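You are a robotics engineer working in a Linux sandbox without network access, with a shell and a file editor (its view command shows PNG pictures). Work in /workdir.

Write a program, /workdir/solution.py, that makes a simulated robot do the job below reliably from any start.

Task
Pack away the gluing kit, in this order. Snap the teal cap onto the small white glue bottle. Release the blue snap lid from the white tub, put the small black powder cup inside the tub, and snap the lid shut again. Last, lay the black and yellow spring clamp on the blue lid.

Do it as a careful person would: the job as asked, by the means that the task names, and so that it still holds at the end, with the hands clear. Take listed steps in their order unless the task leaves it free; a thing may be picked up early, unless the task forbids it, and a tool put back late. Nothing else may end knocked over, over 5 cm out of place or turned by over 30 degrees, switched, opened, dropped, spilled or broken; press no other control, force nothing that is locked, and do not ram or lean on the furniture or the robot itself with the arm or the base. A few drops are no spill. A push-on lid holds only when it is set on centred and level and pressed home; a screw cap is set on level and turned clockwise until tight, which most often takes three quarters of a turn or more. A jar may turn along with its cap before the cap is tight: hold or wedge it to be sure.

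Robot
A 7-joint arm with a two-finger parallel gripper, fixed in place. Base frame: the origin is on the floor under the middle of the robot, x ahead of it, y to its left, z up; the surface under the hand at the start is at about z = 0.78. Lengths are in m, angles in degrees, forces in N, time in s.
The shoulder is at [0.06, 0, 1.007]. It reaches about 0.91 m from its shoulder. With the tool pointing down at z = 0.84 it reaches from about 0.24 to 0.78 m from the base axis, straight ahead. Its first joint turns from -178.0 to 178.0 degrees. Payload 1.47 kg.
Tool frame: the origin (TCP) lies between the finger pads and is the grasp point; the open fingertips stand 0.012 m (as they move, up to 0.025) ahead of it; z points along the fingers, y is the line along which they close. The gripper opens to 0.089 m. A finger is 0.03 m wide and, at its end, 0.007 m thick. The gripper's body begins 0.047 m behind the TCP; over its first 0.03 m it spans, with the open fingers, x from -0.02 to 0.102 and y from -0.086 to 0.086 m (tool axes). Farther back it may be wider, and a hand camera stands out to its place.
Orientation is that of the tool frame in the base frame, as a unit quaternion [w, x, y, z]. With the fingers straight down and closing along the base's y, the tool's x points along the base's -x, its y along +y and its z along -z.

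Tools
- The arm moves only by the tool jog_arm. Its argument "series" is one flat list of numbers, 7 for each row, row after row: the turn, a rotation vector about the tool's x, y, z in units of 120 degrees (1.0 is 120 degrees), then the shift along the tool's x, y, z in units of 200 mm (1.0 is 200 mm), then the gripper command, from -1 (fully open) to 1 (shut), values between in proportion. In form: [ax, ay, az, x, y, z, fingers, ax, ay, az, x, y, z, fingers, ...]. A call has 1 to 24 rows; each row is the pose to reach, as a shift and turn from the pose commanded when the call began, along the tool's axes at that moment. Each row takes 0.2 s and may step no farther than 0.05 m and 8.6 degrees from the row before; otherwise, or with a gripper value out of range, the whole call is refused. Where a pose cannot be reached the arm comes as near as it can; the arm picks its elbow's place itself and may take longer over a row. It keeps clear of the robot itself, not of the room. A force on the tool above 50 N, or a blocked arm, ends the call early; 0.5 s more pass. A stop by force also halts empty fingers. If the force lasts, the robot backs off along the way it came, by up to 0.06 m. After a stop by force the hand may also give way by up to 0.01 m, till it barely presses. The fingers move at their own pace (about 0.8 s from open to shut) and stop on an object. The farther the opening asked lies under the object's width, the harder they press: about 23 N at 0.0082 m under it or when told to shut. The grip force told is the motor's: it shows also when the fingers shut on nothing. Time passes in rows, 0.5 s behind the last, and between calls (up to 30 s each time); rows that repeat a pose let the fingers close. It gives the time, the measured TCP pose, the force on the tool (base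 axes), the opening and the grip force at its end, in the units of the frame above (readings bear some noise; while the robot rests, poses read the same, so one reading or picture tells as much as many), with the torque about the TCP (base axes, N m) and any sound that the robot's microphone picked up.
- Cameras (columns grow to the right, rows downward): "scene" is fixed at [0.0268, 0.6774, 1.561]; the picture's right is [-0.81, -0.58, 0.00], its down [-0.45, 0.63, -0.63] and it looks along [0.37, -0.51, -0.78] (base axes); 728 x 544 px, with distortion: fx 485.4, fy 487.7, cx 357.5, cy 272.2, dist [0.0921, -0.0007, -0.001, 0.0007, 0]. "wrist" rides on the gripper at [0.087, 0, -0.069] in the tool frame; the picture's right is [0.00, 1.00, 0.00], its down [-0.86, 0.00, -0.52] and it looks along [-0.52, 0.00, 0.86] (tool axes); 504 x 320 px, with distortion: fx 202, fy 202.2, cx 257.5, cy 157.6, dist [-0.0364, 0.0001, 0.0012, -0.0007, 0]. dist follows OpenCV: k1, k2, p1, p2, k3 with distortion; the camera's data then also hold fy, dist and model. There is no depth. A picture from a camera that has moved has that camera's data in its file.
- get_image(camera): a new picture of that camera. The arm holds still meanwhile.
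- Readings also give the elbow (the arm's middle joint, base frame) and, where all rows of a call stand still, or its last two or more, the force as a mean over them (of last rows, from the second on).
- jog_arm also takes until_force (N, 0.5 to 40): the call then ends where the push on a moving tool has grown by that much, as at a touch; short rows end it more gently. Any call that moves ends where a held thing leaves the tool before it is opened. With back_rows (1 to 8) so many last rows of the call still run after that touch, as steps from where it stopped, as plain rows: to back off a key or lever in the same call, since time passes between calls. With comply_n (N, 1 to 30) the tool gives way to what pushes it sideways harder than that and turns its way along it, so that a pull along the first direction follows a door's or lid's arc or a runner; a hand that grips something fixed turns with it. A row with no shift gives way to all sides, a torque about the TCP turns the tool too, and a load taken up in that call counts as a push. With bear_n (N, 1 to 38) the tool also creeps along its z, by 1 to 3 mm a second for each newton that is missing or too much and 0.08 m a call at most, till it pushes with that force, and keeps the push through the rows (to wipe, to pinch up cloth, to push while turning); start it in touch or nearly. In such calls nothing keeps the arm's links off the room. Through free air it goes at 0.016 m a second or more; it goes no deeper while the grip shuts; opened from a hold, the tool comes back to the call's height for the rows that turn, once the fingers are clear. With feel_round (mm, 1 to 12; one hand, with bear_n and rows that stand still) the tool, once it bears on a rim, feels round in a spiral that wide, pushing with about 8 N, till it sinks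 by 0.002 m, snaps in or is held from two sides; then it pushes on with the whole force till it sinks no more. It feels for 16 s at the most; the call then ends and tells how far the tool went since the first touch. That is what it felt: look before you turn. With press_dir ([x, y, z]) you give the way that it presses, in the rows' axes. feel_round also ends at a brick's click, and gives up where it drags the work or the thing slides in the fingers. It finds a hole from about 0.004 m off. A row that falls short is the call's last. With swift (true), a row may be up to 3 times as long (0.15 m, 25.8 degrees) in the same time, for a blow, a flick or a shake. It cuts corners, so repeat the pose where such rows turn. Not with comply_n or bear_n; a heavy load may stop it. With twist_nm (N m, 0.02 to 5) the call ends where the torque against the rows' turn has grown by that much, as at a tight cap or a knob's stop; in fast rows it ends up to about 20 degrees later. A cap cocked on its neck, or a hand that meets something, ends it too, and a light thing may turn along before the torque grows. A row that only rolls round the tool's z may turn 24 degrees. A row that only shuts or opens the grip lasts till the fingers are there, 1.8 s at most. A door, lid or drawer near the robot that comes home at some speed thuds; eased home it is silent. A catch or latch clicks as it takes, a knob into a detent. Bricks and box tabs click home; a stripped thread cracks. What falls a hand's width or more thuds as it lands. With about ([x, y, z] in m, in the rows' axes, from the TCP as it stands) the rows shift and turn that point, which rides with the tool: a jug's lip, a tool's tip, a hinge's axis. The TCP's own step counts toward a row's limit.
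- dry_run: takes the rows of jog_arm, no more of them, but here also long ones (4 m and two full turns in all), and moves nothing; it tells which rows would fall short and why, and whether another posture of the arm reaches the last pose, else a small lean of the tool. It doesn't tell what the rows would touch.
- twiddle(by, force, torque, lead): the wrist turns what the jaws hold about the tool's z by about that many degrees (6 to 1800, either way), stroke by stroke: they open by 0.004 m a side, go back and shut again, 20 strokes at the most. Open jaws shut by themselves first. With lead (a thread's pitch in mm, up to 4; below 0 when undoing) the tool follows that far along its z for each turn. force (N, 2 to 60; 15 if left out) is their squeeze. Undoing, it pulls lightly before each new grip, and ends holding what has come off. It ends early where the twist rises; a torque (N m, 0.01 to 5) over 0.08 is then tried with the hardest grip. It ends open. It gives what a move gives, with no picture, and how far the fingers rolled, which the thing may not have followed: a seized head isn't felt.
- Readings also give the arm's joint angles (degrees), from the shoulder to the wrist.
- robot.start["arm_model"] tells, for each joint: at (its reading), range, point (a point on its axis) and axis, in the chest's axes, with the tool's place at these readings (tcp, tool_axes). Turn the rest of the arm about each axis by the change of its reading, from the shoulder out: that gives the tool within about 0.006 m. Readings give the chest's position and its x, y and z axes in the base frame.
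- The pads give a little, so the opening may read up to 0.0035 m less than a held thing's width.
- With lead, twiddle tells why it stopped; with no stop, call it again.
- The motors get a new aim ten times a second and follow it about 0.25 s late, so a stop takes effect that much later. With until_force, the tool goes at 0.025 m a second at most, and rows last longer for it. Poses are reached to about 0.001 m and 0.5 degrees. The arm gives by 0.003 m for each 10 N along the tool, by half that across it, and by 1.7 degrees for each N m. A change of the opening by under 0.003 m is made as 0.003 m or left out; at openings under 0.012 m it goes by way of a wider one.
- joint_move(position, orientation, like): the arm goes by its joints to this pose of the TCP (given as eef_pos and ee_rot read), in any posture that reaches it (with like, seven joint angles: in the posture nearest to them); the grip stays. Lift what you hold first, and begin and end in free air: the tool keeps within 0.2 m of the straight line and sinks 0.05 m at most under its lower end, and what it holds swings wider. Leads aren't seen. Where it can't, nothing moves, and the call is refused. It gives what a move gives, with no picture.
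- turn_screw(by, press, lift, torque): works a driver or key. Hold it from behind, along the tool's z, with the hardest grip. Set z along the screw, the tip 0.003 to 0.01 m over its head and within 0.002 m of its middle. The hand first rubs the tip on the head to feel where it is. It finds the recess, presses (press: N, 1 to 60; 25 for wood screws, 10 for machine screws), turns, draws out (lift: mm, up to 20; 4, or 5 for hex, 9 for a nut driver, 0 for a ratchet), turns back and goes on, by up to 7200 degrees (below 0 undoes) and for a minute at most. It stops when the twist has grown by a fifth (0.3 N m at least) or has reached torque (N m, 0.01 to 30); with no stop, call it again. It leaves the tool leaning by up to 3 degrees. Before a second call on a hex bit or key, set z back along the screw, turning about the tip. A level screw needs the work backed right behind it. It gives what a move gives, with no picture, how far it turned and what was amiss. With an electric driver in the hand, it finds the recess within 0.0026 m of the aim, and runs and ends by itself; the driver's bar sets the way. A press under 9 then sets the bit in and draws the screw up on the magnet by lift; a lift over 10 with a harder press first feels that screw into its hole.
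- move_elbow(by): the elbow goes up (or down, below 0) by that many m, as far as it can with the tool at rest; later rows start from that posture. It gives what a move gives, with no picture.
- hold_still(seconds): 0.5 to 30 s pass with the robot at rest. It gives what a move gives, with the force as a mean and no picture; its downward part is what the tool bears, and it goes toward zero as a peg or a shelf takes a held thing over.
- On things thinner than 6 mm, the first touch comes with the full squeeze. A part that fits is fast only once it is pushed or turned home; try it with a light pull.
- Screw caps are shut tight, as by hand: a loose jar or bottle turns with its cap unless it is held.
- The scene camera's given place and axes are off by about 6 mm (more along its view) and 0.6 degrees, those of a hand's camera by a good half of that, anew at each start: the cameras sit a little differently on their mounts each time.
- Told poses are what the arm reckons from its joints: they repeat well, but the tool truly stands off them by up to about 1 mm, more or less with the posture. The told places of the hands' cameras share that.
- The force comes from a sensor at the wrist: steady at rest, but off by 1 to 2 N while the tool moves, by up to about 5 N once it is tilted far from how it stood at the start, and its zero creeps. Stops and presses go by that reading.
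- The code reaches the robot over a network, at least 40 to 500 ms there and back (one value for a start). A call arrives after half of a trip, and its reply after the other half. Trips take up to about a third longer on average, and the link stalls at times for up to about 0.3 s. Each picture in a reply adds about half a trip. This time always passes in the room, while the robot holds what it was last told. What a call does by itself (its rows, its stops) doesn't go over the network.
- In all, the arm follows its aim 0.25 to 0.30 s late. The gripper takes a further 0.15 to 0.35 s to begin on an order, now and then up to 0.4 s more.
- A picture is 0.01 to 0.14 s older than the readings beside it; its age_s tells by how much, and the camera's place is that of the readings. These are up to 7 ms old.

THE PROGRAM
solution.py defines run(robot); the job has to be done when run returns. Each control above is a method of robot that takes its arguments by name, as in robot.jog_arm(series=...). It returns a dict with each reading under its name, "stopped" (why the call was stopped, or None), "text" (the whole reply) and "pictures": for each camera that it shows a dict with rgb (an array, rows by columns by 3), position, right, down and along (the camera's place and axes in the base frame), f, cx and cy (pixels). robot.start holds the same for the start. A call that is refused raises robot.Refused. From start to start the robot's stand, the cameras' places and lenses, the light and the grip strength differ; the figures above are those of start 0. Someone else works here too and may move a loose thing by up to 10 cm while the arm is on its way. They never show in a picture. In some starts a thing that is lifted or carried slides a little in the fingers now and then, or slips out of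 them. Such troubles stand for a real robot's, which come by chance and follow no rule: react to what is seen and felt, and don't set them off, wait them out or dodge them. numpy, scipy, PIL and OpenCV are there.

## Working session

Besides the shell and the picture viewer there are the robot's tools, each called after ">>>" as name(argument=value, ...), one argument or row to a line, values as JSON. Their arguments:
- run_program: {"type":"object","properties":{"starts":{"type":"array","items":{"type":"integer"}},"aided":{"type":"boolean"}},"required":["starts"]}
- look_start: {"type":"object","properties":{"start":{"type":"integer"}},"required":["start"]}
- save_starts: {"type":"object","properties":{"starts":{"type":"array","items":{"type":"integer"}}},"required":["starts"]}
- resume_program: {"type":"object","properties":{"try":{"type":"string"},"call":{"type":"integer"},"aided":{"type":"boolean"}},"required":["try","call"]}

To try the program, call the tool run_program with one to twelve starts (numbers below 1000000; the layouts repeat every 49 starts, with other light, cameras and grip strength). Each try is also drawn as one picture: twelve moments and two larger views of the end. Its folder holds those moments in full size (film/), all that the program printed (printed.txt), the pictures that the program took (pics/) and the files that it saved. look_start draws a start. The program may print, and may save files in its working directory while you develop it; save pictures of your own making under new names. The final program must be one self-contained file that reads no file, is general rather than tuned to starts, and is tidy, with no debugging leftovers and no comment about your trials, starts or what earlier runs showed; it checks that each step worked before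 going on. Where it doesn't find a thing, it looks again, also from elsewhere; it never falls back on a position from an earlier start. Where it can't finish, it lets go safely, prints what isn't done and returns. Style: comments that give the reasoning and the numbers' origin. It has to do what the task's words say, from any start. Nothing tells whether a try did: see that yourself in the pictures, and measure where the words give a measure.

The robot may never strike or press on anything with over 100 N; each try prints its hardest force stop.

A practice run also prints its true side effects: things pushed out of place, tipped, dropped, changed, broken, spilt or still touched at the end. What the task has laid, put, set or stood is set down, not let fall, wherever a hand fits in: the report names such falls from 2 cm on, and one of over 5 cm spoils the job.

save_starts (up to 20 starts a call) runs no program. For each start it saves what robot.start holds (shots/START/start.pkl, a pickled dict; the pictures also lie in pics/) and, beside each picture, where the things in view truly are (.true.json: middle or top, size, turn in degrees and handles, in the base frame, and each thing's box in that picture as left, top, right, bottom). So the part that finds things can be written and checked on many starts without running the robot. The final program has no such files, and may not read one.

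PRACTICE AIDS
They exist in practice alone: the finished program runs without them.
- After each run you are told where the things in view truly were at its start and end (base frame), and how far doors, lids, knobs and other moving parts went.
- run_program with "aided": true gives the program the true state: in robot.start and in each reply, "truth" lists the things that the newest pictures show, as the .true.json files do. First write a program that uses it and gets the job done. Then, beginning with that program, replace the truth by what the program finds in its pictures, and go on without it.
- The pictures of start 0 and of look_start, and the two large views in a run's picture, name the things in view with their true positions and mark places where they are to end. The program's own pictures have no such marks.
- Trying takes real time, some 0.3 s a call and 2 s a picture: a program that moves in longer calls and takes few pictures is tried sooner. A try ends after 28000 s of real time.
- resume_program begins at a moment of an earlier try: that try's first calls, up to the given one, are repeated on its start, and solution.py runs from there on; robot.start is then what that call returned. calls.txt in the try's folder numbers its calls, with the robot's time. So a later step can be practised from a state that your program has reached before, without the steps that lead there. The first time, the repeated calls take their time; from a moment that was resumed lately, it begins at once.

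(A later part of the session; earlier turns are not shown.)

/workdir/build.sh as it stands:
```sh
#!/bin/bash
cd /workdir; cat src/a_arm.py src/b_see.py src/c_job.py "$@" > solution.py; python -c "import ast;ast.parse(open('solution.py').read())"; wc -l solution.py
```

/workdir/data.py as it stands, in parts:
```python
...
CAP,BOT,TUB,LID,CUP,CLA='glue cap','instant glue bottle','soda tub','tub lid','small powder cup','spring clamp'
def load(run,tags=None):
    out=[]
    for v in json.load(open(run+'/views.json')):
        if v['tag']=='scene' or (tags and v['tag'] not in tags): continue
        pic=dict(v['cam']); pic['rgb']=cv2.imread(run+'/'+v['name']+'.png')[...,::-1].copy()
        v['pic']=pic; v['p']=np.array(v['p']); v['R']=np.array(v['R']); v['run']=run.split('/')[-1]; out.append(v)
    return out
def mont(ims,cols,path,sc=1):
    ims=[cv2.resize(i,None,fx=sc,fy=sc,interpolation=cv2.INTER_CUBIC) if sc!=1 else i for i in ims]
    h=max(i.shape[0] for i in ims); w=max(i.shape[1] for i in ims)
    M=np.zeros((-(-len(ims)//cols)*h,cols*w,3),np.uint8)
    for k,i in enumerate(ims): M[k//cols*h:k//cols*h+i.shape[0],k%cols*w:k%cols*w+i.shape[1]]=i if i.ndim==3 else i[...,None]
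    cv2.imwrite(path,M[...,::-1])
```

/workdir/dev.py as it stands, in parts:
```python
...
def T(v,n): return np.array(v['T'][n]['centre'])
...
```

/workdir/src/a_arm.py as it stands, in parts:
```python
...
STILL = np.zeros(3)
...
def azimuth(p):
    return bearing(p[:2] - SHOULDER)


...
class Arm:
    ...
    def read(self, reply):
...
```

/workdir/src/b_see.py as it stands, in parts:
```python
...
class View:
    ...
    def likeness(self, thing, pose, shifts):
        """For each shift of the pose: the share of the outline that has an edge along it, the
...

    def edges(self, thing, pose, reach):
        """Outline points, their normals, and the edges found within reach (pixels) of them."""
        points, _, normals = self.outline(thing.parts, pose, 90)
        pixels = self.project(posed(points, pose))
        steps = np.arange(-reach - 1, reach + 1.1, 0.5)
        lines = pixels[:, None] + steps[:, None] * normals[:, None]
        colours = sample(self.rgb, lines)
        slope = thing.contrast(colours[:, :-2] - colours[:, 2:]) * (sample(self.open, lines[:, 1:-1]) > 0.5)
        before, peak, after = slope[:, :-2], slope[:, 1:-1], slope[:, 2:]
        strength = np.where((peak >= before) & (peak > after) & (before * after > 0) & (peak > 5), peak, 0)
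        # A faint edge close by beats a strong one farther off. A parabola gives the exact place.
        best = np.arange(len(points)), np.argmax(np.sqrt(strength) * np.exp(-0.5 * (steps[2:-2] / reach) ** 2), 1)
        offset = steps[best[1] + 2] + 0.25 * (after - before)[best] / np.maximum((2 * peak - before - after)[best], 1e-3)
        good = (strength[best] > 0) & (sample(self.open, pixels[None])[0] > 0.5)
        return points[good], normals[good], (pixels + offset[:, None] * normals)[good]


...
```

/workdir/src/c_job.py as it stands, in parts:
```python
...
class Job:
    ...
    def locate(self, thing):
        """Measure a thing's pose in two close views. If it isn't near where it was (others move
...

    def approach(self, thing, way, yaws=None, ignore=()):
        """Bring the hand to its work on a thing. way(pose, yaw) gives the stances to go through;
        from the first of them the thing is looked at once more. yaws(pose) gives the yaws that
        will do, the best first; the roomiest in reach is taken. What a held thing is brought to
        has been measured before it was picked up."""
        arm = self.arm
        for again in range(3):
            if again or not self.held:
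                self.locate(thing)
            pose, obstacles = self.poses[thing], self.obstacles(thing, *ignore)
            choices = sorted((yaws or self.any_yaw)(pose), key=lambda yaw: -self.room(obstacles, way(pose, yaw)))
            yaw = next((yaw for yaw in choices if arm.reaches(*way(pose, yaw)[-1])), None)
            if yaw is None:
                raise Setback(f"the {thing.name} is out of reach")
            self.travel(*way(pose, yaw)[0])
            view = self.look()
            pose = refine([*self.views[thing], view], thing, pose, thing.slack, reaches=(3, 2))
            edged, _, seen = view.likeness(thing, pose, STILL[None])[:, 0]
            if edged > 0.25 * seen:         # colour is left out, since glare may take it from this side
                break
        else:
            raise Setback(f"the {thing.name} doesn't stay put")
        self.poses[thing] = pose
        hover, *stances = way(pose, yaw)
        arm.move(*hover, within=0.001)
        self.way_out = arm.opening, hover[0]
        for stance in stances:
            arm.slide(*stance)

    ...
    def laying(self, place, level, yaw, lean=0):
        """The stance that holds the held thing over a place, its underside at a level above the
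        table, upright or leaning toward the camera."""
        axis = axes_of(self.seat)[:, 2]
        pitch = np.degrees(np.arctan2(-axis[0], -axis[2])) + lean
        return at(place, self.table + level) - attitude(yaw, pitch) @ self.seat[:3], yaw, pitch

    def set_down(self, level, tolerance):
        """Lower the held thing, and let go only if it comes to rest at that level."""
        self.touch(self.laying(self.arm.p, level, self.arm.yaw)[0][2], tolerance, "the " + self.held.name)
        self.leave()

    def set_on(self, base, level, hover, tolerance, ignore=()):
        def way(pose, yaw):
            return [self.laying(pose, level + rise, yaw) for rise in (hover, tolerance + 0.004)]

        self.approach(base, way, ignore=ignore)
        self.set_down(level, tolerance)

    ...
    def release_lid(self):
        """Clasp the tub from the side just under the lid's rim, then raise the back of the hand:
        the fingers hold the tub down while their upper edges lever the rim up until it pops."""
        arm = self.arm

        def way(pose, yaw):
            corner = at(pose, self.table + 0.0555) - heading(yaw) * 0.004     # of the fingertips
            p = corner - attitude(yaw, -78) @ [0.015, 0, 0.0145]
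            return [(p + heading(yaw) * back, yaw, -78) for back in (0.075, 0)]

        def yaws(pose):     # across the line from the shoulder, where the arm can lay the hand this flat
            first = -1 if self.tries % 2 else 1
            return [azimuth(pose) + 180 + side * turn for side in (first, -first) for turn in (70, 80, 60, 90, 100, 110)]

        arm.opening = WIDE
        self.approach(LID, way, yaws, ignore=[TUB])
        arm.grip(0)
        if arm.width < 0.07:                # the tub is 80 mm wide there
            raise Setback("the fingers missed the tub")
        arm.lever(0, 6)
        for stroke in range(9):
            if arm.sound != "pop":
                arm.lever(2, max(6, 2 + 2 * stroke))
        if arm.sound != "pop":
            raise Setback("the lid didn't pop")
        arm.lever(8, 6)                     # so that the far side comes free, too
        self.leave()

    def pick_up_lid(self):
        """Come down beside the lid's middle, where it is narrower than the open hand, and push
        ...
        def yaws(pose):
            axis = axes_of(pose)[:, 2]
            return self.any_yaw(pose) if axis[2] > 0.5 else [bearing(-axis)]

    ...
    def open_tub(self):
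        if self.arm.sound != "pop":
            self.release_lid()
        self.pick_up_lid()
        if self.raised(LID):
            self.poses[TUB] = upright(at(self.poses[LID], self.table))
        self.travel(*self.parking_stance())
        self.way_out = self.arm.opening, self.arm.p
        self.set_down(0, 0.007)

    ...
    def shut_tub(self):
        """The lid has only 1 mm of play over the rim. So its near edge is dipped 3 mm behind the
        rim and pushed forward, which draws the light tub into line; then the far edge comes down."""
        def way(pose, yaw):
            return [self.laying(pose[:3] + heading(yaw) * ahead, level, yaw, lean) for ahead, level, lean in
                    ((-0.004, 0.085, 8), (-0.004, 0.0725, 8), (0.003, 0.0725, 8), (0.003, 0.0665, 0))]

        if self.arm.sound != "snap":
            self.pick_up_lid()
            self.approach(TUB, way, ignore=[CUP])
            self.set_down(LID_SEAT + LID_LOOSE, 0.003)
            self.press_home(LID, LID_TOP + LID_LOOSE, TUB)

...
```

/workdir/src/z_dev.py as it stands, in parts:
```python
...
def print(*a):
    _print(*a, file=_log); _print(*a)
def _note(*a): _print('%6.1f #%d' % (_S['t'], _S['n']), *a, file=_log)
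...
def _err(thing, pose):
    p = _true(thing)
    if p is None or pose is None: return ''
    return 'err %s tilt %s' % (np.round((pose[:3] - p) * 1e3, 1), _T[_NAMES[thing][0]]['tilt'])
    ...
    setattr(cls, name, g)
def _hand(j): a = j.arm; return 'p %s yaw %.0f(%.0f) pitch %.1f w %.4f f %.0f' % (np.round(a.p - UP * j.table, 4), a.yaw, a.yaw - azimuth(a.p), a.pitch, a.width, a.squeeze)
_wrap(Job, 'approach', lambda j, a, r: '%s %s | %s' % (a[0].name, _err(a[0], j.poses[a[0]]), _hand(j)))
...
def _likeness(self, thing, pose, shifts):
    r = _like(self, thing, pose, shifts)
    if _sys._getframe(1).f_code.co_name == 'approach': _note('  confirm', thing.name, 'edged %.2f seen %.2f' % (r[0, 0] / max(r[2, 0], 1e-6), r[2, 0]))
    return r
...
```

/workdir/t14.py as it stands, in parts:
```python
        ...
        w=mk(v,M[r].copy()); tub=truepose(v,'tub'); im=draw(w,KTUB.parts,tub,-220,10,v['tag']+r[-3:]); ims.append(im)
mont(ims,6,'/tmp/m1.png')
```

```bash
cd /workdir && python - <<'EOF'
p='src/c_job.py'; s=open(p).read()
def rep(a,b):
    global s
    assert s.count(a)==1,(a,s.count(a)); s=s.replace(a,b)
rep('''    def approach(self, thing, way, yaws=None, ignore=()):''','''    def flat_yaws(self, pose):
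        """A flat hand has to lie across the line from the shoulder: in line with it, the offset
        link of the wrist hangs down to the table."""
        first = -1 if self.tries % 2 else 1
        return [azimuth(pose) + 180 + side * turn for side in (first, -first) for turn in (70, 80, 60, 90, 100, 110)]

    def approach(self, thing, way, yaws=None, ignore=()):''')
rep('''        def yaws(pose):     # across the line from the shoulder, where the arm can lay the hand this flat
            first = -1 if self.tries % 2 else 1
            return [azimuth(pose) + 180 + side * turn for side in (first, -first) for turn in (70, 80, 60, 90, 100, 110)]

''','')
rep("self.approach(LID, way, yaws, ignore=[TUB])","self.approach(LID, way, self.flat_yaws, ignore=[TUB])")
rep('''        self.approach(base, way, ignore=ignore)
        self.set_down(level, tolerance)''','''        _, _, pitch = self.laying(STILL, level, 0)
        self.approach(base, way, self.flat_yaws if pitch < -45 else None, ignore)
        self.set_down(level, tolerance)''')
rep('''        """The lid has only 1 mm of play over the rim. So its near edge is dipped 3 mm behind the
        rim and pushed forward, which draws the light tub into line; then the far edge comes down."""''','''        """The lid has only 1 mm of play over the rim. So its near edge is dipped 3 mm behind the
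        rim and pushed forward, which draws the light tub into line. The push goes on while the far
        edge comes down, so that all of the play is on that side."""''')
rep("((-0.004, 0.085, 8), (-0.004, 0.0725, 8), (0.003, 0.0725, 8), (0.003, 0.0665, 0))]","((-0.004, 0.085, 8), (-0.004, 0.0725, 8), (0.001, 0.0725, 8), (0.005, 0.0665, 0))]")
rep('''            self.pick_up_lid()
            self.approach(TUB, way, ignore=[CUP])''','''            if self.tries:
                self.locate(TUB)
            self.pick_up_lid()
            self.approach(TUB, way, ignore=[CUP])''')
open(p,'w').write(s)
EOF
cat > /tmp/q2.py <<'EOF'
import re,glob
for f in sorted(glob.glob('runs/03[2-9]*/log.txt')):
    print(f[5:16],' '.join('%s:%s'%(m[0][-4:],m[1]) for m in re.findall(r'confirm (.*) edged (\S+)',open(f).read())))
EOF
python /tmp/q2.py; cat dev.py | head -60; cat data.py | head -40
```

```text
032_start1/ 
033_start1/ 
034_start11 
034_start13 
034_start16 
034_start6/ 
035_start16 
036_start6/ 
037_start13 
038_start11 
039_start11  lid:0.92  cap:0.88  cap:0.71  cap:0.77  cap:0.41  cap:0.75  cap:0.79  cap:0.77  cap:0.79  cap:0.74 ttle:0.82
039_start13  lid:0.93  cap:0.79 ttle:0.77  cap:0.91  lid:0.89  lid:0.91  lid:0.91  cup:0.66  tub:0.79  lid:0.90  lid:0.90  lid:0.90  tub:0.96  lid:0.91  tub:0.37  lid:0.90  tub:0.30  lid:0.91  tub:0.40  lid:0.91  tub:0.38  lid:0.91  tub:0.33  lid:0.93  tub:0.35  lid:0.92
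039_start15  lid:0.90  cap:0.84 ttle:0.80  cap:0.92  lid:0.91  lid:0.91  lid:0.92  cup:0.70  tub:0.84  lid:0.93  lid:0.93  tub:0.82  lid:0.92 lamp:0.51  lid:0.67
039_start6/  lid:0.93  cap:0.87 ttle:0.87  cap:0.93  lid:0.90  lid:0.89  cup:0.76  tub:0.81  lid:0.75  tub:0.89  lid:0.92 lamp:0.48  lid:0.87
from data import *
import data as D
exec(open('/workdir/src/a_arm.py').read()); exec(open('/workdir/src/b_see.py').read())
K=dict(cap=CAP,lid=LID,tub=TUB,cup=CUP,bottle=BOTTLE,clamp=CLAMP)
NM=dict(cap=(D.CAP,.014),bottle=(D.BOT,.043),cup=(D.CUP,.016),tub=(D.TUB,.035),lid=(D.LID,.005),clamp=(D.CLA,.012))
def T(v,n): return np.array(v['T'][n]['centre'])
def draw(view,parts,pose,s=4,pad=12,extra=None):
    pts,_,nor=view.outline(parts,pose,90); px=view.project(posed(pts,pose))
    lo=np.clip(px.min(0)-pad,0,[500,316]).astype(int); hi=np.clip(px.max(0)+pad,4,[504,320]).astype(int)
    im=np.clip(view.rgb,0,255).astype(np.uint8)[lo[1]:hi[1],lo[0]:hi[0]]
    if s<0: s=-s/max(im.shape[:2])
    im=cv2.resize(im,None,fx=s,fy=s,interpolation=cv2.INTER_CUBIC)
    for q in px: cv2.circle(im,tuple(((q-lo+.5)*s).astype(int)),1,(255,0,0),-1)
    if extra: cv2.putText(im,extra,(2,12),0,.4,(255,255,0),1)
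    return im
def mk(v,mount=None,margin=2):
    w=View(v['pic'],np.array(v['mount']) if mount is None else mount)
    for b in hand_blocks(v['width']): w.hide(v['p']+b@v['R'].T,margin)
    return w
def truepose(v,k):
    n,h=NM[k]
    if k=='clamp': y=v['T'][n]['yaw']; return upright(T(v,n)-heading(y+90)*.022-UP*h,y)
    return upright(T(v,n)-UP*h)
import json,glob,cv2,numpy as np
RUNS=sorted(glob.glob('/workdir/runs/025_*')+glob.glob('/workdir/runs/028_*')+glob.glob('/workdir/runs/029_*'))
CAP,BOT,TUB,LID,CUP,CLA='glue cap','instant glue bottle','soda tub','tub lid','small powder cup','spring clamp'
def load(run,tags=None):
    out=[]
    for v in json.load(open(run+'/views.json')):
        if v['tag']=='scene' or (tags and v['tag'] not in tags): continue
        pic=dict(v['cam']); pic['rgb']=cv2.imread(run+'/'+v['name']+'.png')[...,::-1].copy()
        v['pic']=pic; v['p']=np.array(v['p']); v['R']=np.array(v['R']); v['run']=run.split('/')[-1]; out.append(v)
    return out
def mont(ims,cols,path,sc=1):
    ims=[cv2.resize(i,None,fx=sc,fy=sc,interpolation=cv2.INTER_CUBIC) if sc!=1 else i for i in ims]
    h=max(i.shape[0] for i in ims); w=max(i.shape[1] for i in ims)
    M=np.zeros((-(-len(ims)//cols)*h,cols*w,3),np.uint8)
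    for k,i in enumerate(ims): M[k//cols*h:k//cols*h+i.shape[0],k%cols*w:k%cols*w+i.shape[1]]=i if i.ndim==3 else i[...,None]
    cv2.imwrite(path,M[...,::-1])
```

```bash
cd /workdir && python - <<'EOF'
p='src/c_job.py'; s=open(p).read()
def rep(a,b):
    global s
    assert s.count(a)==1,(a,s.count(a)); s=s.replace(a,b)
rep('''            edged, _, seen = view.likeness(thing, pose, STILL[None])[:, 0]
            if edged > 0.25 * seen:         # colour is left out, since glare may take it from this side
                break
''','''            if view.confirms(thing, pose):
                break
''')
open(p,'w').write(s)
p='src/b_see.py'; s=open(p).read()
rep('''    def edges(self, thing, pose, reach):''','''    def confirms(self, thing, pose):
        """Whether a thing's outline is there, and fits no better anywhere within 20 mm. Colour
        is left out, since glare may take it from one side."""
        shifts = np.mgrid[-13:14, -13:14, :1].reshape(3, -1).T * 0.0015
        edged, _, seen = self.likeness(thing, pose, np.vstack([STILL, shifts]))
        fit = edged / (seen + 0.15)
        return edged[0] > 0.25 * seen[0] and fit[0] > 0.75 * fit.max()

    def edges(self, thing, pose, reach):''')
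open(p,'w').write(s)
p='src/z_dev.py'; s=open(p).read()
rep('''== 'approach': _note('  confirm', thing.name, 'edged %.2f seen %.2f' % (r[0, 0] / max(r[2, 0], 1e-6), r[2, 0]))''','''== 'confirms': f = r[0] / (r[2] + .15); _note('  confirm', thing.name, 'edged %.2f seen %.2f rel %.2f' % (r[0, 0] / max(r[2, 0], 1e-6), r[2, 0], f[0] / max(f.max(), 1e-6)), _err(thing, pose))''')
open(p,'w').write(s)
EOF
./build.sh src/z_dev.py
cat > sum.sh <<'EOF'
#!/bin/bash
# short summary of the logs of a run number
for d in /workdir/runs/$1_*; do echo "== $(basename $d) $(tail -1 $d/log.txt)"; grep -E "^Setback|Not done|Traceback|left the tool|^The gl" $d/log.txt | cut -c1-130 | uniq -c; done
EOF
chmod +x sum.sh
```

```text
1116 solution.py
```

>>> run_program(
  starts=[11,13,7,10,20,21,22,23,24,25,26,27],
  aided=true,
)

```text
start 11: the program ran to its end; ended at 432 s after 252 calls; force stops 0; side effects: none; picture: runs/042_start11/film.png
truly, at the start (base frame, m): instant glue bottle middle [0.679, 0.029, 0.823], turned -45.0 degrees; soda tub middle [0.438, 0.156, 0.815], turned -45.0 degrees; small powder cup middle [0.544, 0.262, 0.796], turned -45.0 degrees; spring clamp middle [0.285, 0.425, 0.792], turned -45.0 degrees; tub lid middle [0.438, 0.156, 0.848], turned -45.0 degrees; pipe lamp body middle [0.494, 0.437, 0.836], turned -69.0 degrees; marked pipe middle [0.276, 0.601, 0.848], turned -45.0 degrees; pipe cradle middle [0.276, 0.601, 0.798], turned -45.0 degrees; bracket box middle [0.399, 0.654, 0.8], turned -37.0 degrees
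truly, at the end (base frame, m): instant glue bottle middle [0.68, 0.028, 0.823], turned -45.0 degrees; soda tub middle [0.433, 0.155, 0.815], turned -46.0 degrees; spring clamp middle [0.443, 0.135, 0.865], turned -157.0 degrees; tub lid middle [0.433, 0.155, 0.848], turned -68.0 degrees; pipe lamp body middle [0.494, 0.437, 0.836], turned -69.0 degrees; glue cap middle [0.68, 0.028, 0.86], turned -37.0 degrees
truly, parts that move: test lamp switch turns from -12 (shut) to 12 (open) degrees: -12 at the start, -12 to -12 on the way, -12 at the end
The gluing kit is packed away.

start 13: the program ran to its end; ended at 504 s after 294 calls; force stops 0; side effects: none; picture: runs/042_start13/film.png
truly, at the start (base frame, m): instant glue bottle middle [0.643, 0.135, 0.823], turned -45.0 degrees; soda tub middle [0.403, 0.262, 0.815], turned -45.0 degrees; small powder cup middle [0.509, 0.368, 0.796], turned -45.0 degrees; spring clamp middle [0.25, 0.531, 0.792], turned -45.0 degrees; tub lid middle [0.403, 0.262, 0.848], turned -45.0 degrees; glue cap middle [0.573, 0.064, 0.794], turned -45.0 degrees
truly, at the end (base frame, m): instant glue bottle middle [0.644, 0.134, 0.823], turned -45.0 degrees; soda tub middle [0.39, 0.266, 0.815], turned -42.0 degrees; spring clamp middle [0.406, 0.248, 0.865], turned -141.0 degrees; tub lid middle [0.39, 0.266, 0.848], turned 139.0 degrees; pipe lamp body middle [0.458, 0.543, 0.836], turned -69.0 degrees; glue cap middle [0.644, 0.134, 0.86], turned -36.0 degrees
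Setback: the fingers got no hold of the blue lid
Setback: the fingers got no hold of the blue lid
The gluing kit is packed away.

start 7: the program ran to its end; ended at 420 s after 246 calls; force stops 0; side effects: none; picture: runs/042_start7/film.png
truly, at the start (base frame, m): instant glue bottle middle [0.643, 0.064, 0.823], turned -45.0 degrees; soda tub middle [0.403, 0.191, 0.815], turned -45.0 degrees; small powder cup middle [0.509, 0.297, 0.796], turned -45.0 degrees; spring clamp middle [0.25, 0.46, 0.792], turned -45.0 degrees; tub lid middle [0.403, 0.191, 0.848], turned -45.0 degrees; pipe lamp body middle [0.458, 0.473, 0.836], turned -69.0 degrees; marked pipe middle [0.24, 0.636, 0.848], turned -45.0 degrees; pipe cradle middle [0.24, 0.636, 0.798], turned -45.0 degrees
truly, at the end (base frame, m): instant glue bottle middle [0.644, 0.064, 0.823], turned -45.0 degrees; soda tub middle [0.396, 0.189, 0.815], turned -43.0 degrees; spring clamp middle [0.407, 0.169, 0.865], turned -151.0 degrees; tub lid middle [0.396, 0.189, 0.848], turned -64.0 degrees; glue cap middle [0.644, 0.064, 0.86], turned -37.0 degrees; pipe lamp body middle [0.458, 0.473, 0.836], turned -69.0 degrees; teaspoon middle [0.739, 0.152, 0.787], turned 37.0 degrees
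The gluing kit is packed away.

start 10: the program ran to its end; ended at 423 s after 293 calls; force stops 0; side effects: none; picture: runs/042_start10/film.png
truly, at the start (base frame, m): instant glue bottle middle [0.714, 0.135, 0.823], turned -45.0 degrees; soda tub middle [0.474, 0.262, 0.815], turned -45.0 degrees; small powder cup middle [0.58, 0.368, 0.796], turned -45.0 degrees; spring clamp middle [0.32, 0.531, 0.792], turned -45.0 degrees; tub lid middle [0.474, 0.262, 0.848], turned -45.0 degrees; glue cap middle [0.643, 0.064, 0.794], turned -45.0 degrees
truly, at the end (base frame, m): instant glue bottle middle [0.715, 0.135, 0.823], turned -45.0 degrees; soda tub middle [0.468, 0.256, 0.815], turned -46.0 degrees; spring clamp middle [0.461, 0.277, 0.865], turned 33.0 degrees; tub lid middle [0.468, 0.256, 0.848], turned -68.0 degrees; pipe lamp body middle [0.529, 0.543, 0.836], turned -69.0 degrees; glue cap middle [0.715, 0.135, 0.86], turned -64.0 degrees
Setback: the lid doesn't sit deep enough in the jaws
Setback: the lid doesn't sit deep enough in the jaws
The gluing kit is packed away.

start 20: the program ran to its end; ended at 426 s after 298 calls; force stops 0; side effects: none; picture: runs/042_start20/film.png
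truly, at the start (base frame, m): instant glue bottle middle [0.714, 0.135, 0.823], turned -45.0 degrees; soda tub middle [0.474, 0.262, 0.815], turned -45.0 degrees; small powder cup middle [0.58, 0.368, 0.796], turned -45.0 degrees; spring clamp middle [0.32, 0.531, 0.792], turned -45.0 degrees; tub lid middle [0.474, 0.262, 0.848], turned -45.0 degrees
truly, at the end (base frame, m): instant glue bottle middle [0.715, 0.135, 0.823], turned -46.0 degrees; soda tub middle [0.458, 0.253, 0.815], turned -38.0 degrees; spring clamp middle [0.47, 0.235, 0.865], turned -148.0 degrees; tub lid middle [0.458, 0.253, 0.848], turned -25.0 degrees; pipe lamp body middle [0.529, 0.543, 0.836], turned -69.0 degrees; glue cap middle [0.715, 0.135, 0.86], turned -41.0 degrees
truly, parts that move: kitchen scale tare button slides from 0 (shut) to 2 (open) mm: -0 at the start, -0 to -0 on the way, -0 at the end; test lamp switch turns from -12 (shut) to 12 (open) degrees: -12 at the start, -12 to -12 on the way, -12 at the end
Setback: the fingers got no hold of the blue lid
Setback: the lid doesn't sit deep enough in the jaws
The gluing kit is packed away.

start 21: the program ran to its end; ended at 493 s after 263 calls; force stops 0; side effects: none; picture: runs/042_start21/film.png
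truly, at the start (base frame, m): instant glue bottle middle [0.679, 0.028, 0.823], turned -45.0 degrees; soda tub middle [0.438, 0.156, 0.815], turned -45.0 degrees; small powder cup middle [0.544, 0.262, 0.796], turned -45.0 degrees; spring clamp middle [0.285, 0.425, 0.792], turned -45.0 degrees; tub lid middle [0.438, 0.156, 0.848], turned -45.0 degrees; glue cap middle [0.608, -0.042, 0.794], turned -45.0 degrees
truly, at the end (base frame, m): soda tub middle [0.435, 0.157, 0.815], turned -44.0 degrees; spring clamp middle [0.445, 0.136, 0.865], turned -157.0 degrees; tub lid middle [0.435, 0.157, 0.848], turned -66.0 degrees; pipe lamp body middle [0.494, 0.437, 0.836], turned -69.0 degrees
truly, parts that move: kitchen scale tare button slides from 0 (shut) to 2 (open) mm: -0 at the start, -0 to -0 on the way, -0 at the end; test lamp switch turns from -12 (shut) to 12 (open) degrees: -12 at the start, -12 to -12 on the way, -12 at the end
The gluing kit is packed away.

start 22: the program ran to its end; ended at 566 s after 305 calls; force stops 0; side effects: none; picture: runs/042_start22/film.png
truly, at the start (base frame, m): instant glue bottle middle [0.643, 0.064, 0.823], turned -45.0 degrees; soda tub middle [0.403, 0.191, 0.815], turned -45.0 degrees; small powder cup middle [0.509, 0.297, 0.796], turned -45.0 degrees; spring clamp middle [0.25, 0.46, 0.792], turned -45.0 degrees; tub lid middle [0.403, 0.191, 0.848], turned -45.0 degrees; glue cap middle [0.573, -0.007, 0.794], turned -45.0 degrees
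truly, at the end (base frame, m): instant glue bottle middle [0.645, 0.065, 0.823], turned -45.0 degrees; soda tub middle [0.391, 0.186, 0.815], turned -48.0 degrees; spring clamp middle [0.405, 0.167, 0.865], turned -150.0 degrees; tub lid middle [0.391, 0.186, 0.848], turned -72.0 degrees; pipe lamp body middle [0.458, 0.473, 0.836], turned -69.0 degrees; glue cap middle [0.645, 0.065, 0.86], turned -36.0 degrees
Setback: the fingers got no hold of the blue lid
Setback: the lid doesn't sit deep enough in the jaws
The gluing kit is packed away.

start 23: the program ran to its end; ended at 515 s after 369 calls; force stops 0; side effects: none; picture: runs/042_start23/film.png
truly, at the start (base frame, m): instant glue bottle middle [0.643, 0.135, 0.823], turned -45.0 degrees; soda tub middle [0.403, 0.262, 0.815], turned -45.0 degrees; small powder cup middle [0.509, 0.368, 0.796], turned -45.0 degrees; spring clamp middle [0.25, 0.531, 0.792], turned -45.0 degrees; tub lid middle [0.403, 0.262, 0.848], turned -45.0 degrees; pipe lamp body middle [0.458, 0.543, 0.836], turned -69.0 degrees; marked pipe middle [0.24, 0.707, 0.848], turned -45.0 degrees
truly, at the end (base frame, m): instant glue bottle middle [0.644, 0.135, 0.823], turned -45.0 degrees; soda tub middle [0.395, 0.253, 0.815], turned -45.0 degrees; spring clamp middle [0.41, 0.237, 0.865], turned -143.0 degrees; tub lid middle [0.395, 0.253, 0.848], turned -22.0 degrees; pipe lamp body middle [0.458, 0.543, 0.836], turned -69.0 degrees; glue cap middle [0.644, 0.135, 0.86], turned -39.0 degrees
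Setback: the lid doesn't sit deep enough in the jaws
Setback: the lid doesn't sit deep enough in the jaws
Setback: the hand met something on its way
Setback: the blue lid is not at the height it should be
The gluing kit is packed away.

start 24: the program ran to its end; ended at 427 s after 297 calls; force stops 0; side effects: none; picture: runs/042_start24/film.png
truly, at the start (base frame, m): instant glue bottle middle [0.679, 0.099, 0.823], turned -45.0 degrees; soda tub middle [0.438, 0.226, 0.815], turned -45.0 degrees; small powder cup middle [0.544, 0.333, 0.796], turned -45.0 degrees; spring clamp middle [0.285, 0.495, 0.792], turned -45.0 degrees; tub lid middle [0.438, 0.226, 0.848], turned -45.0 degrees; pipe lamp body middle [0.494, 0.508, 0.836], turned -69.0 degrees
truly, at the end (base frame, m): instant glue bottle middle [0.679, 0.099, 0.823], turned -45.0 degrees; soda tub middle [0.431, 0.224, 0.815], turned -44.0 degrees; spring clamp middle [0.443, 0.204, 0.865], turned -149.0 degrees; tub lid middle [0.431, 0.224, 0.848], turned -43.0 degrees; pipe lamp body middle [0.494, 0.508, 0.836], turned -69.0 degrees; glue cap middle [0.679, 0.099, 0.86], turned -51.0 degrees
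Setback: the lid doesn't sit deep enough in the jaws
Setback: the lid doesn't sit deep enough in the jaws
The gluing kit is packed away.

start 25: the program ran to its end; ended at 384 s after 251 calls; force stops 0; side effects: none; picture: runs/042_start25/film.png
truly, at the start (base frame, m): instant glue bottle middle [0.679, 0.029, 0.823], turned -45.0 degrees; soda tub middle [0.438, 0.156, 0.815], turned -45.0 degrees; small powder cup middle [0.544, 0.262, 0.796], turned -45.0 degrees; spring clamp middle [0.285, 0.425, 0.792], turned -45.0 degrees; tub lid middle [0.438, 0.156, 0.848], turned -45.0 degrees
truly, at the end (base frame, m): instant glue bottle middle [0.681, 0.028, 0.823], turned -45.0 degrees; soda tub middle [0.434, 0.156, 0.815], turned -44.0 degrees; spring clamp middle [0.443, 0.136, 0.865], turned -157.0 degrees; tub lid middle [0.434, 0.156, 0.848], turned -64.0 degrees; glue cap middle [0.681, 0.028, 0.86], turned -38.0 degrees; pipe lamp body middle [0.494, 0.437, 0.836], turned -69.0 degrees
truly, parts that move: test lamp switch turns from -12 (shut) to 12 (open) degrees: -12 at the start, -12 to -12 on the way, -12 at the end
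The gluing kit is packed away.

start 26: the program ran to its end; ended at 442 s after 309 calls; force stops 0; side effects: none; picture: runs/042_start26/film.png
truly, at the start (base frame, m): instant glue bottle middle [0.643, 0.064, 0.823], turned -45.0 degrees; soda tub middle [0.403, 0.191, 0.815], turned -45.0 degrees; small powder cup middle [0.509, 0.297, 0.796], turned -45.0 degrees; spring clamp middle [0.25, 0.46, 0.792], turned -45.0 degrees; tub lid middle [0.403, 0.191, 0.848], turned -45.0 degrees; glue cap middle [0.573, -0.007, 0.794], turned -45.0 degrees
truly, at the end (base frame, m): instant glue bottle middle [0.643, 0.065, 0.823], turned -45.0 degrees; soda tub middle [0.39, 0.185, 0.815], turned -46.0 degrees; spring clamp middle [0.398, 0.165, 0.865], turned -151.0 degrees; tub lid middle [0.39, 0.185, 0.848], turned -93.0 degrees; pipe lamp body middle [0.458, 0.473, 0.836], turned -69.0 degrees; glue cap middle [0.643, 0.065, 0.86], turned -38.0 degrees
truly, parts that move: kitchen scale tare button slides from 0 (shut) to 2 (open) mm: -0 at the start, -0 to -0 on the way, -0 at the end
Setback: the fingers got no hold of the blue lid
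Setback: the lid doesn't sit deep enough in the jaws
The gluing kit is packed away.

start 27: the program ran to its end; ended at 441 s after 293 calls; force stops 0; side effects: none; picture: runs/042_start27/film.png
truly, at the start (base frame, m): instant glue bottle middle [0.643, 0.134, 0.823], turned -45.0 degrees; soda tub middle [0.403, 0.262, 0.815], turned -45.0 degrees; small powder cup middle [0.509, 0.368, 0.796], turned -45.0 degrees; spring clamp middle [0.25, 0.531, 0.792], turned -45.0 degrees; tub lid middle [0.403, 0.262, 0.848], turned -45.0 degrees; marked pipe middle [0.24, 0.707, 0.848], turned -45.0 degrees; pipe lamp body middle [0.459, 0.543, 0.836], turned -69.0 degrees; pipe cradle middle [0.24, 0.707, 0.798], turned -45.0 degrees; bracket box middle [0.364, 0.76, 0.8], turned -37.0 degrees
truly, at the end (base frame, m): instant glue bottle middle [0.644, 0.136, 0.823], turned -45.0 degrees; soda tub middle [0.394, 0.255, 0.815], turned -44.0 degrees; spring clamp middle [0.409, 0.24, 0.865], turned -142.0 degrees; tub lid middle [0.394, 0.255, 0.848], turned -87.0 degrees; glue cap middle [0.644, 0.136, 0.86], turned -39.0 degrees; pipe lamp body middle [0.459, 0.543, 0.836], turned -69.0 degrees; teaspoon middle [0.739, 0.223, 0.787], turned 37.0 degrees
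Setback: the lid doesn't sit deep enough in the jaws
Setback: the lid doesn't sit deep enough in the jaws
The gluing kit is packed away.
```

```bash
cd /workdir && for d in runs/042_*; do echo "== $d"; grep -E "depth|got no hold|grip 0.083 -> w 0.08[0-6]|touch the blue|not at the h|met someth|SOUND.*left" $d/log.txt | cut -c1-120 | awk '{$1="";print}' | tr '\n' ';' | sed 's/touch the blue lid off/T/g; s/  */ /g'; echo; done; echo; for f in runs/042_*/log.txt; do grep -o "confirm .* rel [0-9.]*" $f | awk '{printf "%s:%s/%s ", substr($3,1,4), $5, $9}'; echo; done
```

```text
== runs/042_start10
 #126 depth 25.4 true 25.9 rel 7.9; #144 depth 23.5 true 23.9 rel -3.7; #151 T 0.5 mm; #203 depth 25.5 true 26.5 rel 11.0; #226 depth 24.2 true 24.3 rel -0.2; #240 T -1.1 mm;
== runs/042_start11
 #129 depth 24.2 true 24.6 rel -0.9; #137 T 0.7 mm; #188 depth 24.7 true 24.9 rel -0.9; #200 T 0.8 mm;
== runs/042_start13
 #125 grip 0.083 -> w 0.0836 f 1.6; the fingers got no hold of the blue lid; #145 depth 23.7 true 24.6 rel 0.3; #152 T -0.6 mm; #204 grip 0.083 -> w 0.0836 f 4.3; the fingers got no hold of the blue lid; #227 depth 23.3 true 23.7 rel 1.2; #240 T 0.2 mm;
== runs/042_start20
 #128 grip 0.083 -> w 0.0827 f 0.0; the fingers got no hold of the blue lid; #147 depth 23.3 true 23.8 rel -2.8; #154 T 0.2 mm; #206 grip 0.083 -> w 0.0842 f 16.5; #207 depth 30.3 true 31.0 rel -10.5; #230 depth 23.8 true 23.8 rel 0.6; #242 T -0.6 mm;
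== runs/042_start21
 #128 depth 23.2 true 23.8 rel -1.8; #135 T -0.1 mm; #187 depth 23.3 true 23.6 rel -1.9; #199 T -0.1 mm;
== runs/042_start22
 #127 SOUND ['stopped in row 1: the held thing left the tool; the commanded pose is now the measured one'] stopped; #127 grip 0.083 -> w 0.0840 f 3.5; the fingers got no hold of the blue lid; #146 depth 24.0 true 23.9 rel 1.6; #155 T 0.9 mm; #207 depth 26.3 true 26.3 rel 10.9; #229 depth 23.6 true 23.6 rel -0.9; #243 T -0.3 mm;
== runs/042_start23
 #124 depth 25.5 true 26.5 rel 10.9; #143 depth 22.9 true 23.5 rel -0.9; #150 T 0.9 mm; #201 depth 26.0 true 26.0 rel 10.3; #224 depth 24.2 true 25.2 rel -1.5; #236 ! approach Setback('the hand met something on its way') p [0.4147 0.2775 0.084 ] yaw 228(190) pitch 1.4 w; the hand met something on its way; #264 depth 23.9 true 24.7 rel -5.8; #277 ! touch Setback('the blue lid is not at the height it should be') p [0.4146 0.2726 0.0839] yaw 222(185) pi; the blue lid is not at the height it should be; #304 depth 25.6 true 26.8 rel 9.1; #316 T 1.0 mm;
== runs/042_start24
 #131 depth 25.9 true 25.2 rel 7.6; #149 depth 24.1 true 24.1 rel -4.3; #157 T 0.9 mm; #210 depth 25.3 true 26.1 rel 6.7; #232 depth 24.5 true 24.7 rel -5.7; #244 T -0.2 mm;
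== runs/042_start25
 #130 depth 23.1 true 23.2 rel -3.0; #138 T 0.4 mm; #189 depth 23.4 true 23.5 rel -3.2; #201 T 0.2 mm;
== runs/042_start26
 #144 grip 0.083 -> w 0.0813 f 3.5; the fingers got no hold of the blue lid; #163 depth 23.4 true 23.9 rel 0.2; #170 T 0.1 mm; #221 grip 0.083 -> w 0.0864 f 15.1; #222 depth 28.6 true 28.3 rel 10.4; #244 depth 23.7 true 24.2 rel -0.8; #257 T -0.4 mm;
== runs/042_start27
 #124 grip 0.083 -> w 0.0845 f 17.8; #125 depth 30.5 true 32.3 rel -10.3; #143 depth 22.6 true 24.2 rel 0.3; #150 T -0.4 mm; #202 depth 25.0 true 26.8 rel -10.6; #227 depth 23.1 true 23.9 rel 0.2; #239 T -0.2 mm;
== runs/042_start7
 #122 depth 23.9 true 24.6 rel 3.0; #129 T -0.3 mm; #181 depth 24.1 true 24.3 rel 3.1; #193 T -0.3 mm;

lid:0.91/1.00 cap:0.86/1.00 bott:0.81/1.00 cap:0.93/1.00 lid:0.91/1.00 lid:0.90/1.00 lid:0.92/1.00 cup:0.80/1.00 tub:0.86/1.00 lid:0.92/1.00 lid:0.91/1.00 tub:0.83/0.97 lid:0.93/1.00 clam:0.59/1.00 lid:0.68/0.98 
lid:0.95/1.00 cap:0.89/1.00 bott:0.84/1.00 cap:0.91/1.00 lid:0.92/1.00 lid:0.92/1.00 cup:0.74/0.97 tub:0.83/1.00 lid:0.78/1.00 tub:0.88/1.00 lid:0.95/1.00 clam:0.43/1.00 lid:0.92/1.00 
lid:0.93/1.00 cap:0.77/1.00 bott:0.82/1.00 cap:0.89/1.00 lid:0.90/1.00 lid:0.92/1.00 lid:0.90/1.00 cup:0.67/0.93 tub:0.75/0.96 lid:0.92/1.00 lid:0.90/1.00 tub:0.97/1.00 lid:0.91/1.00 clam:0.39/1.00 lid:0.80/1.00 
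lid:0.92/1.00 cap:0.81/1.00 bott:0.82/1.00 cap:0.86/1.00 lid:0.91/1.00 lid:0.90/1.00 lid:0.90/1.00 cup:0.68/0.90 tub:0.78/0.93 lid:0.90/1.00 lid:0.88/1.00 tub:0.82/0.97 lid:0.93/1.00 clam:0.44/1.00 lid:0.87/1.00 
lid:0.93/1.00 cap:0.87/1.00 bott:0.81/1.00 cap:0.91/1.00 lid:0.88/1.00 lid:0.86/1.00 cup:0.75/0.98 tub:0.83/0.98 lid:0.81/1.00 tub:0.84/1.00 lid:0.91/1.00 clam:0.45/1.00 lid:0.65/0.71 lid:0.87/0.98 
lid:0.94/1.00 cap:0.90/1.00 bott:0.84/1.00 cap:0.93/1.00 lid:0.92/1.00 lid:0.91/1.00 lid:0.93/1.00 cup:0.78/0.96 tub:0.86/1.00 lid:0.80/1.00 lid:0.84/1.00 tub:0.84/0.94 lid:0.93/1.00 clam:0.48/1.00 lid:0.53/0.59 lid:0.91/1.00 
lid:0.93/1.00 cap:0.84/1.00 bott:0.83/1.00 cap:0.92/1.00 lid:0.91/1.00 lid:0.93/1.00 lid:0.92/1.00 cup:0.77/0.99 tub:0.71/0.93 lid:0.93/1.00 lid:0.92/1.00 tub:0.81/0.97 lid:0.93/1.00 tub:0.86/1.00 lid:0.93/1.00 tub:0.80/0.99 lid:0.91/1.00 clam:0.48/1.00 lid:0.85/1.00 
lid:0.94/1.00 cap:0.86/1.00 bott:0.83/1.00 cap:0.93/1.00 lid:0.90/1.00 lid:0.90/1.00 lid:0.92/1.00 cup:0.76/1.00 tub:0.80/0.95 lid:0.92/1.00 lid:0.91/1.00 tub:0.80/0.97 lid:0.94/1.00 clam:0.46/1.00 lid:0.89/0.99 
lid:0.91/1.00 cap:0.83/1.00 bott:0.87/1.00 cap:0.87/1.00 lid:0.87/1.00 lid:0.87/1.00 cup:0.65/0.89 tub:0.83/0.96 lid:0.69/0.97 tub:0.86/1.00 lid:0.91/1.00 clam:0.38/1.00 lid:0.85/1.00 
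lid:0.48/0.90 cap:0.81/1.00 bott:0.83/1.00 cap:0.89/1.00 lid:0.90/1.00 lid:0.88/1.00 lid:0.92/1.00 cup:0.69/0.86 tub:0.82/1.00 lid:0.90/1.00 lid:0.89/1.00 tub:0.86/1.00 lid:0.93/1.00 clam:0.42/1.00 lid:0.84/1.00 
lid:0.90/1.00 cap:0.79/1.00 bott:0.81/1.00 cap:0.90/1.00 lid:0.87/1.00 lid:0.87/1.00 lid:0.86/1.00 cup:0.65/1.00 tub:0.78/1.00 lid:0.86/1.00 lid:0.86/1.00 tub:0.74/0.93 lid:0.89/1.00 clam:0.45/1.00 lid:0.72/0.87 
lid:0.94/1.00 cap:0.83/1.00 bott:0.81/1.00 cap:0.91/1.00 lid:0.90/1.00 lid:0.92/1.00 cup:0.76/0.98 tub:0.77/0.95 lid:0.78/1.00 tub:0.86/0.98 lid:0.93/1.00 clam:0.45/1.00 lid:0.87/0.99 
```

```bash
cd /workdir && grep -n -B12 -A6 "met something" runs/042_start23/log.txt | cut -c1-220; grep -n -B6 -A3 "Setback: the blue lid is not at" runs/042_start23/log.txt | cut -c1-220
```

```text
76-Setback: the lid doesn't sit deep enough in the jaws
77- 294.6 #203 grip 0.089 -> w 0.0888 f 0.0
78- 298.4 #205 leave tle [0.644, 0.135, 0.823] t0 tub [0.402, 0.262, 0.815] t0 cup [0.403, 0.261, 0.806] t3 amp [0.25, 0.531, 0.792] t2 lid [0.595, 0.313, 0.785] t0 cap [0.644, 0.135, 0.86] t0
79- 302.1 #209   search white tub v51 score 0.84 [0.402 0.262 0.78  0.    0.    0.   ] err [ 0.2 -0.   0.1] tilt 0 0.3s
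80- 305.9 #213   search blue lid v53 score 0.88 [0.596 0.314 0.78  0.003 0.024 0.   ] err [ 1.   0.7 -0.4] tilt 0 0.7s
81- 313.1 #217   confirm blue lid edged 0.92 seen 1.00 rel 1.00 err [ 1.   0.7 -0.6] tilt 0
82- 319.9 #221 approach blue lid err [ 2.   0.7 -0.6] tilt 0 | p [0.6178 0.3214 0.0141] yaw 199(169) pitch -0.0 w 0.0888 f 0
83- 322.5 #223 grip 0.083 -> w 0.0883 f 15.7
84- 322.5 #224   depth 24.2 true 25.2 rel -1.5
85- 324.8 #226 check_grip blue lid seat [-24.2   0.3  15.2] pitch -0.4 err [ 1.2 -0.3 -0.5] tilt 2
86- 329.5 #231 check_grip blue lid seat [-21.    0.7  14.2] pitch -0.9 err [5.9 6.5 1.1] tilt 6
87- 329.5 #231   confirm white tub edged 0.81 seen 0.50 rel 0.97 err [ 0.2 -0.   0.1] tilt 0
88: 335.6 #236   ! approach Setback('the hand met something on its way') p [0.4147 0.2775 0.084 ] yaw 228(190) pitch 1.4 w 0.0860 f 15
89:Setback: the hand met something on its way
90- 349.1 #243 grip 0.089 -> w 0.0888 f 0.0
91- 352.6 #245 leave tle [0.644, 0.135, 0.823] t0 tub [0.401, 0.261, 0.815] t0 cup [0.402, 0.261, 0.806] t2 amp [0.25, 0.531, 0.792] t2 lid [0.589, 0.311, 0.785] t0 cap [0.644, 0.135, 0.86] t0
92- 356.1 #249   search white tub v59 score 0.84 [0.402 0.262 0.78  0.    0.    0.   ] err [0.6 0.5 0.1] tilt 0 0.2s
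93- 359.7 #253   search blue lid v61 score 0.87 [0.589 0.312 0.78  0.013 0.007 0.   ] err [ 0.4  0.7 -0.2] tilt 0 0.7s
94- 367.2 #257   confirm blue lid edged 0.93 seen 1.00 rel 1.00 err [ 0.4  0.6 -0.8] tilt 0
95- 374.0 #261 approach blue lid err [ 2.4  0.6 -0.8] tilt 0 | p [0.611  0.3166 0.0147] yaw 193(163) pitch -0.3 w 0.0888 f 0
97- 376.8 #264   depth 23.9 true 24.7 rel -5.8
98- 379.1 #266 check_grip blue lid seat [-24.   -0.4  15.5] pitch -0.8 err [ 0.4  0.6 -0.6] tilt 2
99- 383.0 #270 check_grip blue lid seat [-20.4  -1.   15. ] pitch -0.3 err [ 1.8  2.9 -0.2] tilt 5
100- 383.0 #270   confirm white tub edged 0.86 seen 0.50 rel 1.00 err [0.6 0.6 0.1] tilt 0
101- 389.3 #275 approach white tub err [2.6 0.6 0.1] tilt 0 | p [0.4141 0.2719 0.0835] yaw 223(185) pitch -0.1 w 0.0888 f 14
102- 391.4 #277   ! touch Setback('the blue lid is not at the height it should be') p [0.4146 0.2726 0.0839] yaw 222(185) pitch -0.3 w 0.0888 f 15
103:Setback: the blue lid is not at the height it should be
104- 405.4 #284 grip 0.089 -> w 0.0888 f 0.1
105- 408.9 #286 leave tle [0.644, 0.135, 0.823] t0 tub [0.4, 0.261, 0.815] t0 cup [0.401, 0.26, 0.806] t2 amp [0.25, 0.531, 0.792] t2 lid [0.585, 0.31, 0.785] t0 cap [0.644, 0.135, 0.86] t0
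106- 412.5 #290   search white tub v67 score 0.85 [0.401 0.261 0.78  0.    0.    0.   ] err [0.7 0.  0.1] tilt 0 0.2s
```

```bash
cd /workdir && cat > t20.py <<'EOF'
from dev import *
import sys
rows=[];ims=[]
for run in sorted(glob.glob('/workdir/runs/0[34]*')):
    if not glob.glob(run+'/views.json') or int(run.split('/')[-1][:3])<39: continue
    for v in load(run):
        if v['held']=='blue lid':
            t=T(v,D.LID); loc=v['R'].T@(t-v['p'])*1e3
            print(v['run'],v['name'],'w %.1f'%(v['width']*1e3),'true centre in hand',np.round(loc,1),'tilt',v['T'][D.LID]['tilt'],'pitch %.1f'%v['pitch'])
            if '23' in v['run']: ims.append(cv2.putText(v['pic']['rgb'][130:320,130:380].copy(),v['name'],(2,12),0,.4,(255,0,0),1))
mont(ims,4,'/tmp/m1.png',1.6)
EOF
python t20.py
```

```text
039_start13 v036 w 88.8 true centre in hand [-24.2   0.2   7. ] tilt 0 pitch 0.3
039_start13 v059 w 88.8 true centre in hand [-25.9   0.2  10.6] tilt 0 pitch 0.1
039_start13 v060 w 88.8 true centre in hand [-25.6  -0.4  10.5] tilt 8 pitch 8.3
039_start13 v065 w 88.8 true centre in hand [-24.3  -0.2  10.7] tilt 1 pitch 0.0
039_start13 v066 w 88.8 true centre in hand [-23.9  -0.1  10. ] tilt 8 pitch 7.7
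039_start13 v071 w 88.8 true centre in hand [-23.9  -0.2  10.8] tilt 0 pitch 0.0
039_start13 v072 w 88.8 true centre in hand [-23.4  -0.1  10.4] tilt 8 pitch 7.5
039_start13 v077 w 88.4 true centre in hand [-26.2  -0.   10. ] tilt 0 pitch 0.2
039_start13 v078 w 88.4 true centre in hand [-26.1  -0.2  10.4] tilt 8 pitch 7.9
039_start13 v083 w 88.8 true centre in hand [-24.9   0.6  10.6] tilt 0 pitch -0.1
039_start13 v084 w 88.8 true centre in hand [-24.9  -0.4  10.9] tilt 8 pitch 7.8
039_start13 v089 w 87.6 true centre in hand [-26.8   0.7  10.5] tilt 1 pitch 0.4
039_start13 v090 w 87.6 true centre in hand [-27.    0.7  10.8] tilt 8 pitch 8.1
039_start13 v095 w 88.8 true centre in hand [-24.5   0.4  10.6] tilt 0 pitch 0.1
039_start13 v096 w 88.8 true centre in hand [-24.    0.2  10.9] tilt 7 pitch 7.3
039_start15 v036 w 88.9 true centre in hand [-23.7   0.8   8.3] tilt 0 pitch 0.1
039_start15 v054 w 88.4 true centre in hand [-24.4   0.1  11.5] tilt 1 pitch -0.2
039_start15 v055 w 88.4 true centre in hand [-25.1   0.2  11.3] tilt 8 pitch 7.5
039_start6 v032 w 88.8 true centre in hand [-24.3  -0.    7.6] tilt 0 pitch 0.3
039_start6 v046 w 88.8 true centre in hand [-23.4  -0.1  10.6] tilt 0 pitch -0.1
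039_start6 v047 w 88.8 true centre in hand [-23.5   0.3  10.2] tilt 8 pitch 7.8
042_start10 v036 w 88.7 true centre in hand [-23.1  -0.3   7.2] tilt 0 pitch 0.1
042_start10 v056 w 88.4 true centre in hand [-24.4  -0.7  10.4] tilt 0 pitch 0.3
042_start10 v057 w 88.4 true centre in hand [-24.   -0.1  10.6] tilt 7 pitch 7.6
042_start11 v032 w 88.7 true centre in hand [-24.4   0.1   7.2] tilt 0 pitch -0.2
042_start11 v046 w 88.5 true centre in hand [-24.6  -0.1  10.5] tilt 0 pitch -0.0
042_start11 v047 w 86.5 true centre in hand [-29.6  -0.6  11.6] tilt 8 pitch 7.6
042_start13 v035 w 88.4 true centre in hand [-24.7   0.1   8.1] tilt 0 pitch -0.1
042_start13 v054 w 88.8 true centre in hand [-23.1   0.   10.2] tilt 0 pitch 0.2
042_start13 v055 w 88.8 true centre in hand [-23.3   0.1   9.8] tilt 8 pitch 7.7
042_start20 v035 w 88.9 true centre in hand [-24.1   0.3   7.3] tilt 0 pitch 0.3
042_start20 v055 w 88.9 true centre in hand [-24.9   0.8   9.6] tilt 0 pitch 0.0
042_start20 v056 w 88.9 true centre in hand [-24.4   0.8   9.9] tilt 8 pitch 7.8
042_start21 v032 w 88.8 true centre in hand [-23.5  -0.2   8.2] tilt 0 pitch 0.0
042_start21 v046 w 88.8 true centre in hand [-24.   -0.2  10.2] tilt 0 pitch -0.0
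042_start21 v047 w 88.8 true centre in hand [-23.6   0.3  10.2] tilt 7 pitch 6.9
042_start22 v035 w 88.8 true centre in hand [-23.6  -0.1   7.2] tilt 0 pitch 0.3
042_start22 v055 w 88.8 true centre in hand [-23.5  -0.1  10.3] tilt 0 pitch -0.1
042_start22 v056 w 88.8 true centre in hand [-24.2  -0.1  10.7] tilt 8 pitch 7.3
042_start23 v036 w 88.8 true centre in hand [-23.3   0.2   6.7] tilt 0 pitch -0.3
042_start23 v056 w 88.3 true centre in hand [-25.2  -0.4   9.8] tilt 2 pitch 0.2
042_start23 v057 w 86.0 true centre in hand [-30.2   0.6  11.6] tilt 6 pitch 7.9
042_start23 v064 w 88.8 true centre in hand [-24.5   0.1   9.9] tilt 2 pitch -0.1
042_start23 v065 w 88.8 true centre in hand [-24.3  -0.   10.3] tilt 5 pitch 7.1
042_start23 v072 w 88.3 true centre in hand [-26.9   0.1  10. ] tilt 1 pitch 0.0
042_start23 v073 w 88.3 true centre in hand [-26.5  -0.    9.7] tilt 7 pitch 6.9
042_start24 v036 w 88.8 true centre in hand [-24.   -0.6   7. ] tilt 0 pitch 0.2
042_start24 v056 w 88.8 true centre in hand [-24.3  -0.5  10.5] tilt 0 pitch 0.1
042_start24 v057 w 88.8 true centre in hand [-24.2   0.2  10. ] tilt 8 pitch 7.5
042_start25 v032 w 88.8 true centre in hand [-23.3   0.3   6.4] tilt 0 pitch -0.1
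042_start25 v046 w 88.8 true centre in hand [-24.    0.4  10.7] tilt 0 pitch 0.3
042_start25 v047 w 88.8 true centre in hand [-24.2  -0.5  10.6] tilt 8 pitch 8.5
042_start26 v042 w 88.8 true centre in hand [-23.8   0.    6.8] tilt 0 pitch 0.0
042_start26 v062 w 88.8 true centre in hand [-23.7  -0.5   9.8] tilt 0 pitch -0.0
042_start26 v063 w 88.8 true centre in hand [-24.4   0.3  10. ] tilt 7 pitch 7.4
042_start27 v036 w 88.9 true centre in hand [-23.9  -0.    7.4] tilt 0 pitch -0.2
042_start27 v056 w 88.9 true centre in hand [-23.4  -0.3   9.9] tilt 0 pitch -0.1
042_start27 v057 w 88.9 true centre in hand [-24.6  -0.2   9.9] tilt 8 pitch 8.3
042_start7 v032 w 88.8 true centre in hand [-23.8  -0.2   7.8] tilt 0 pitch 0.1
042_start7 v046 w 88.8 true centre in hand [-24.   -0.2  10.3] tilt 0 pitch 0.0
042_start7 v047 w 88.8 true centre in hand [-24.8   0.3  10.7] tilt 7 pitch 7.1
```

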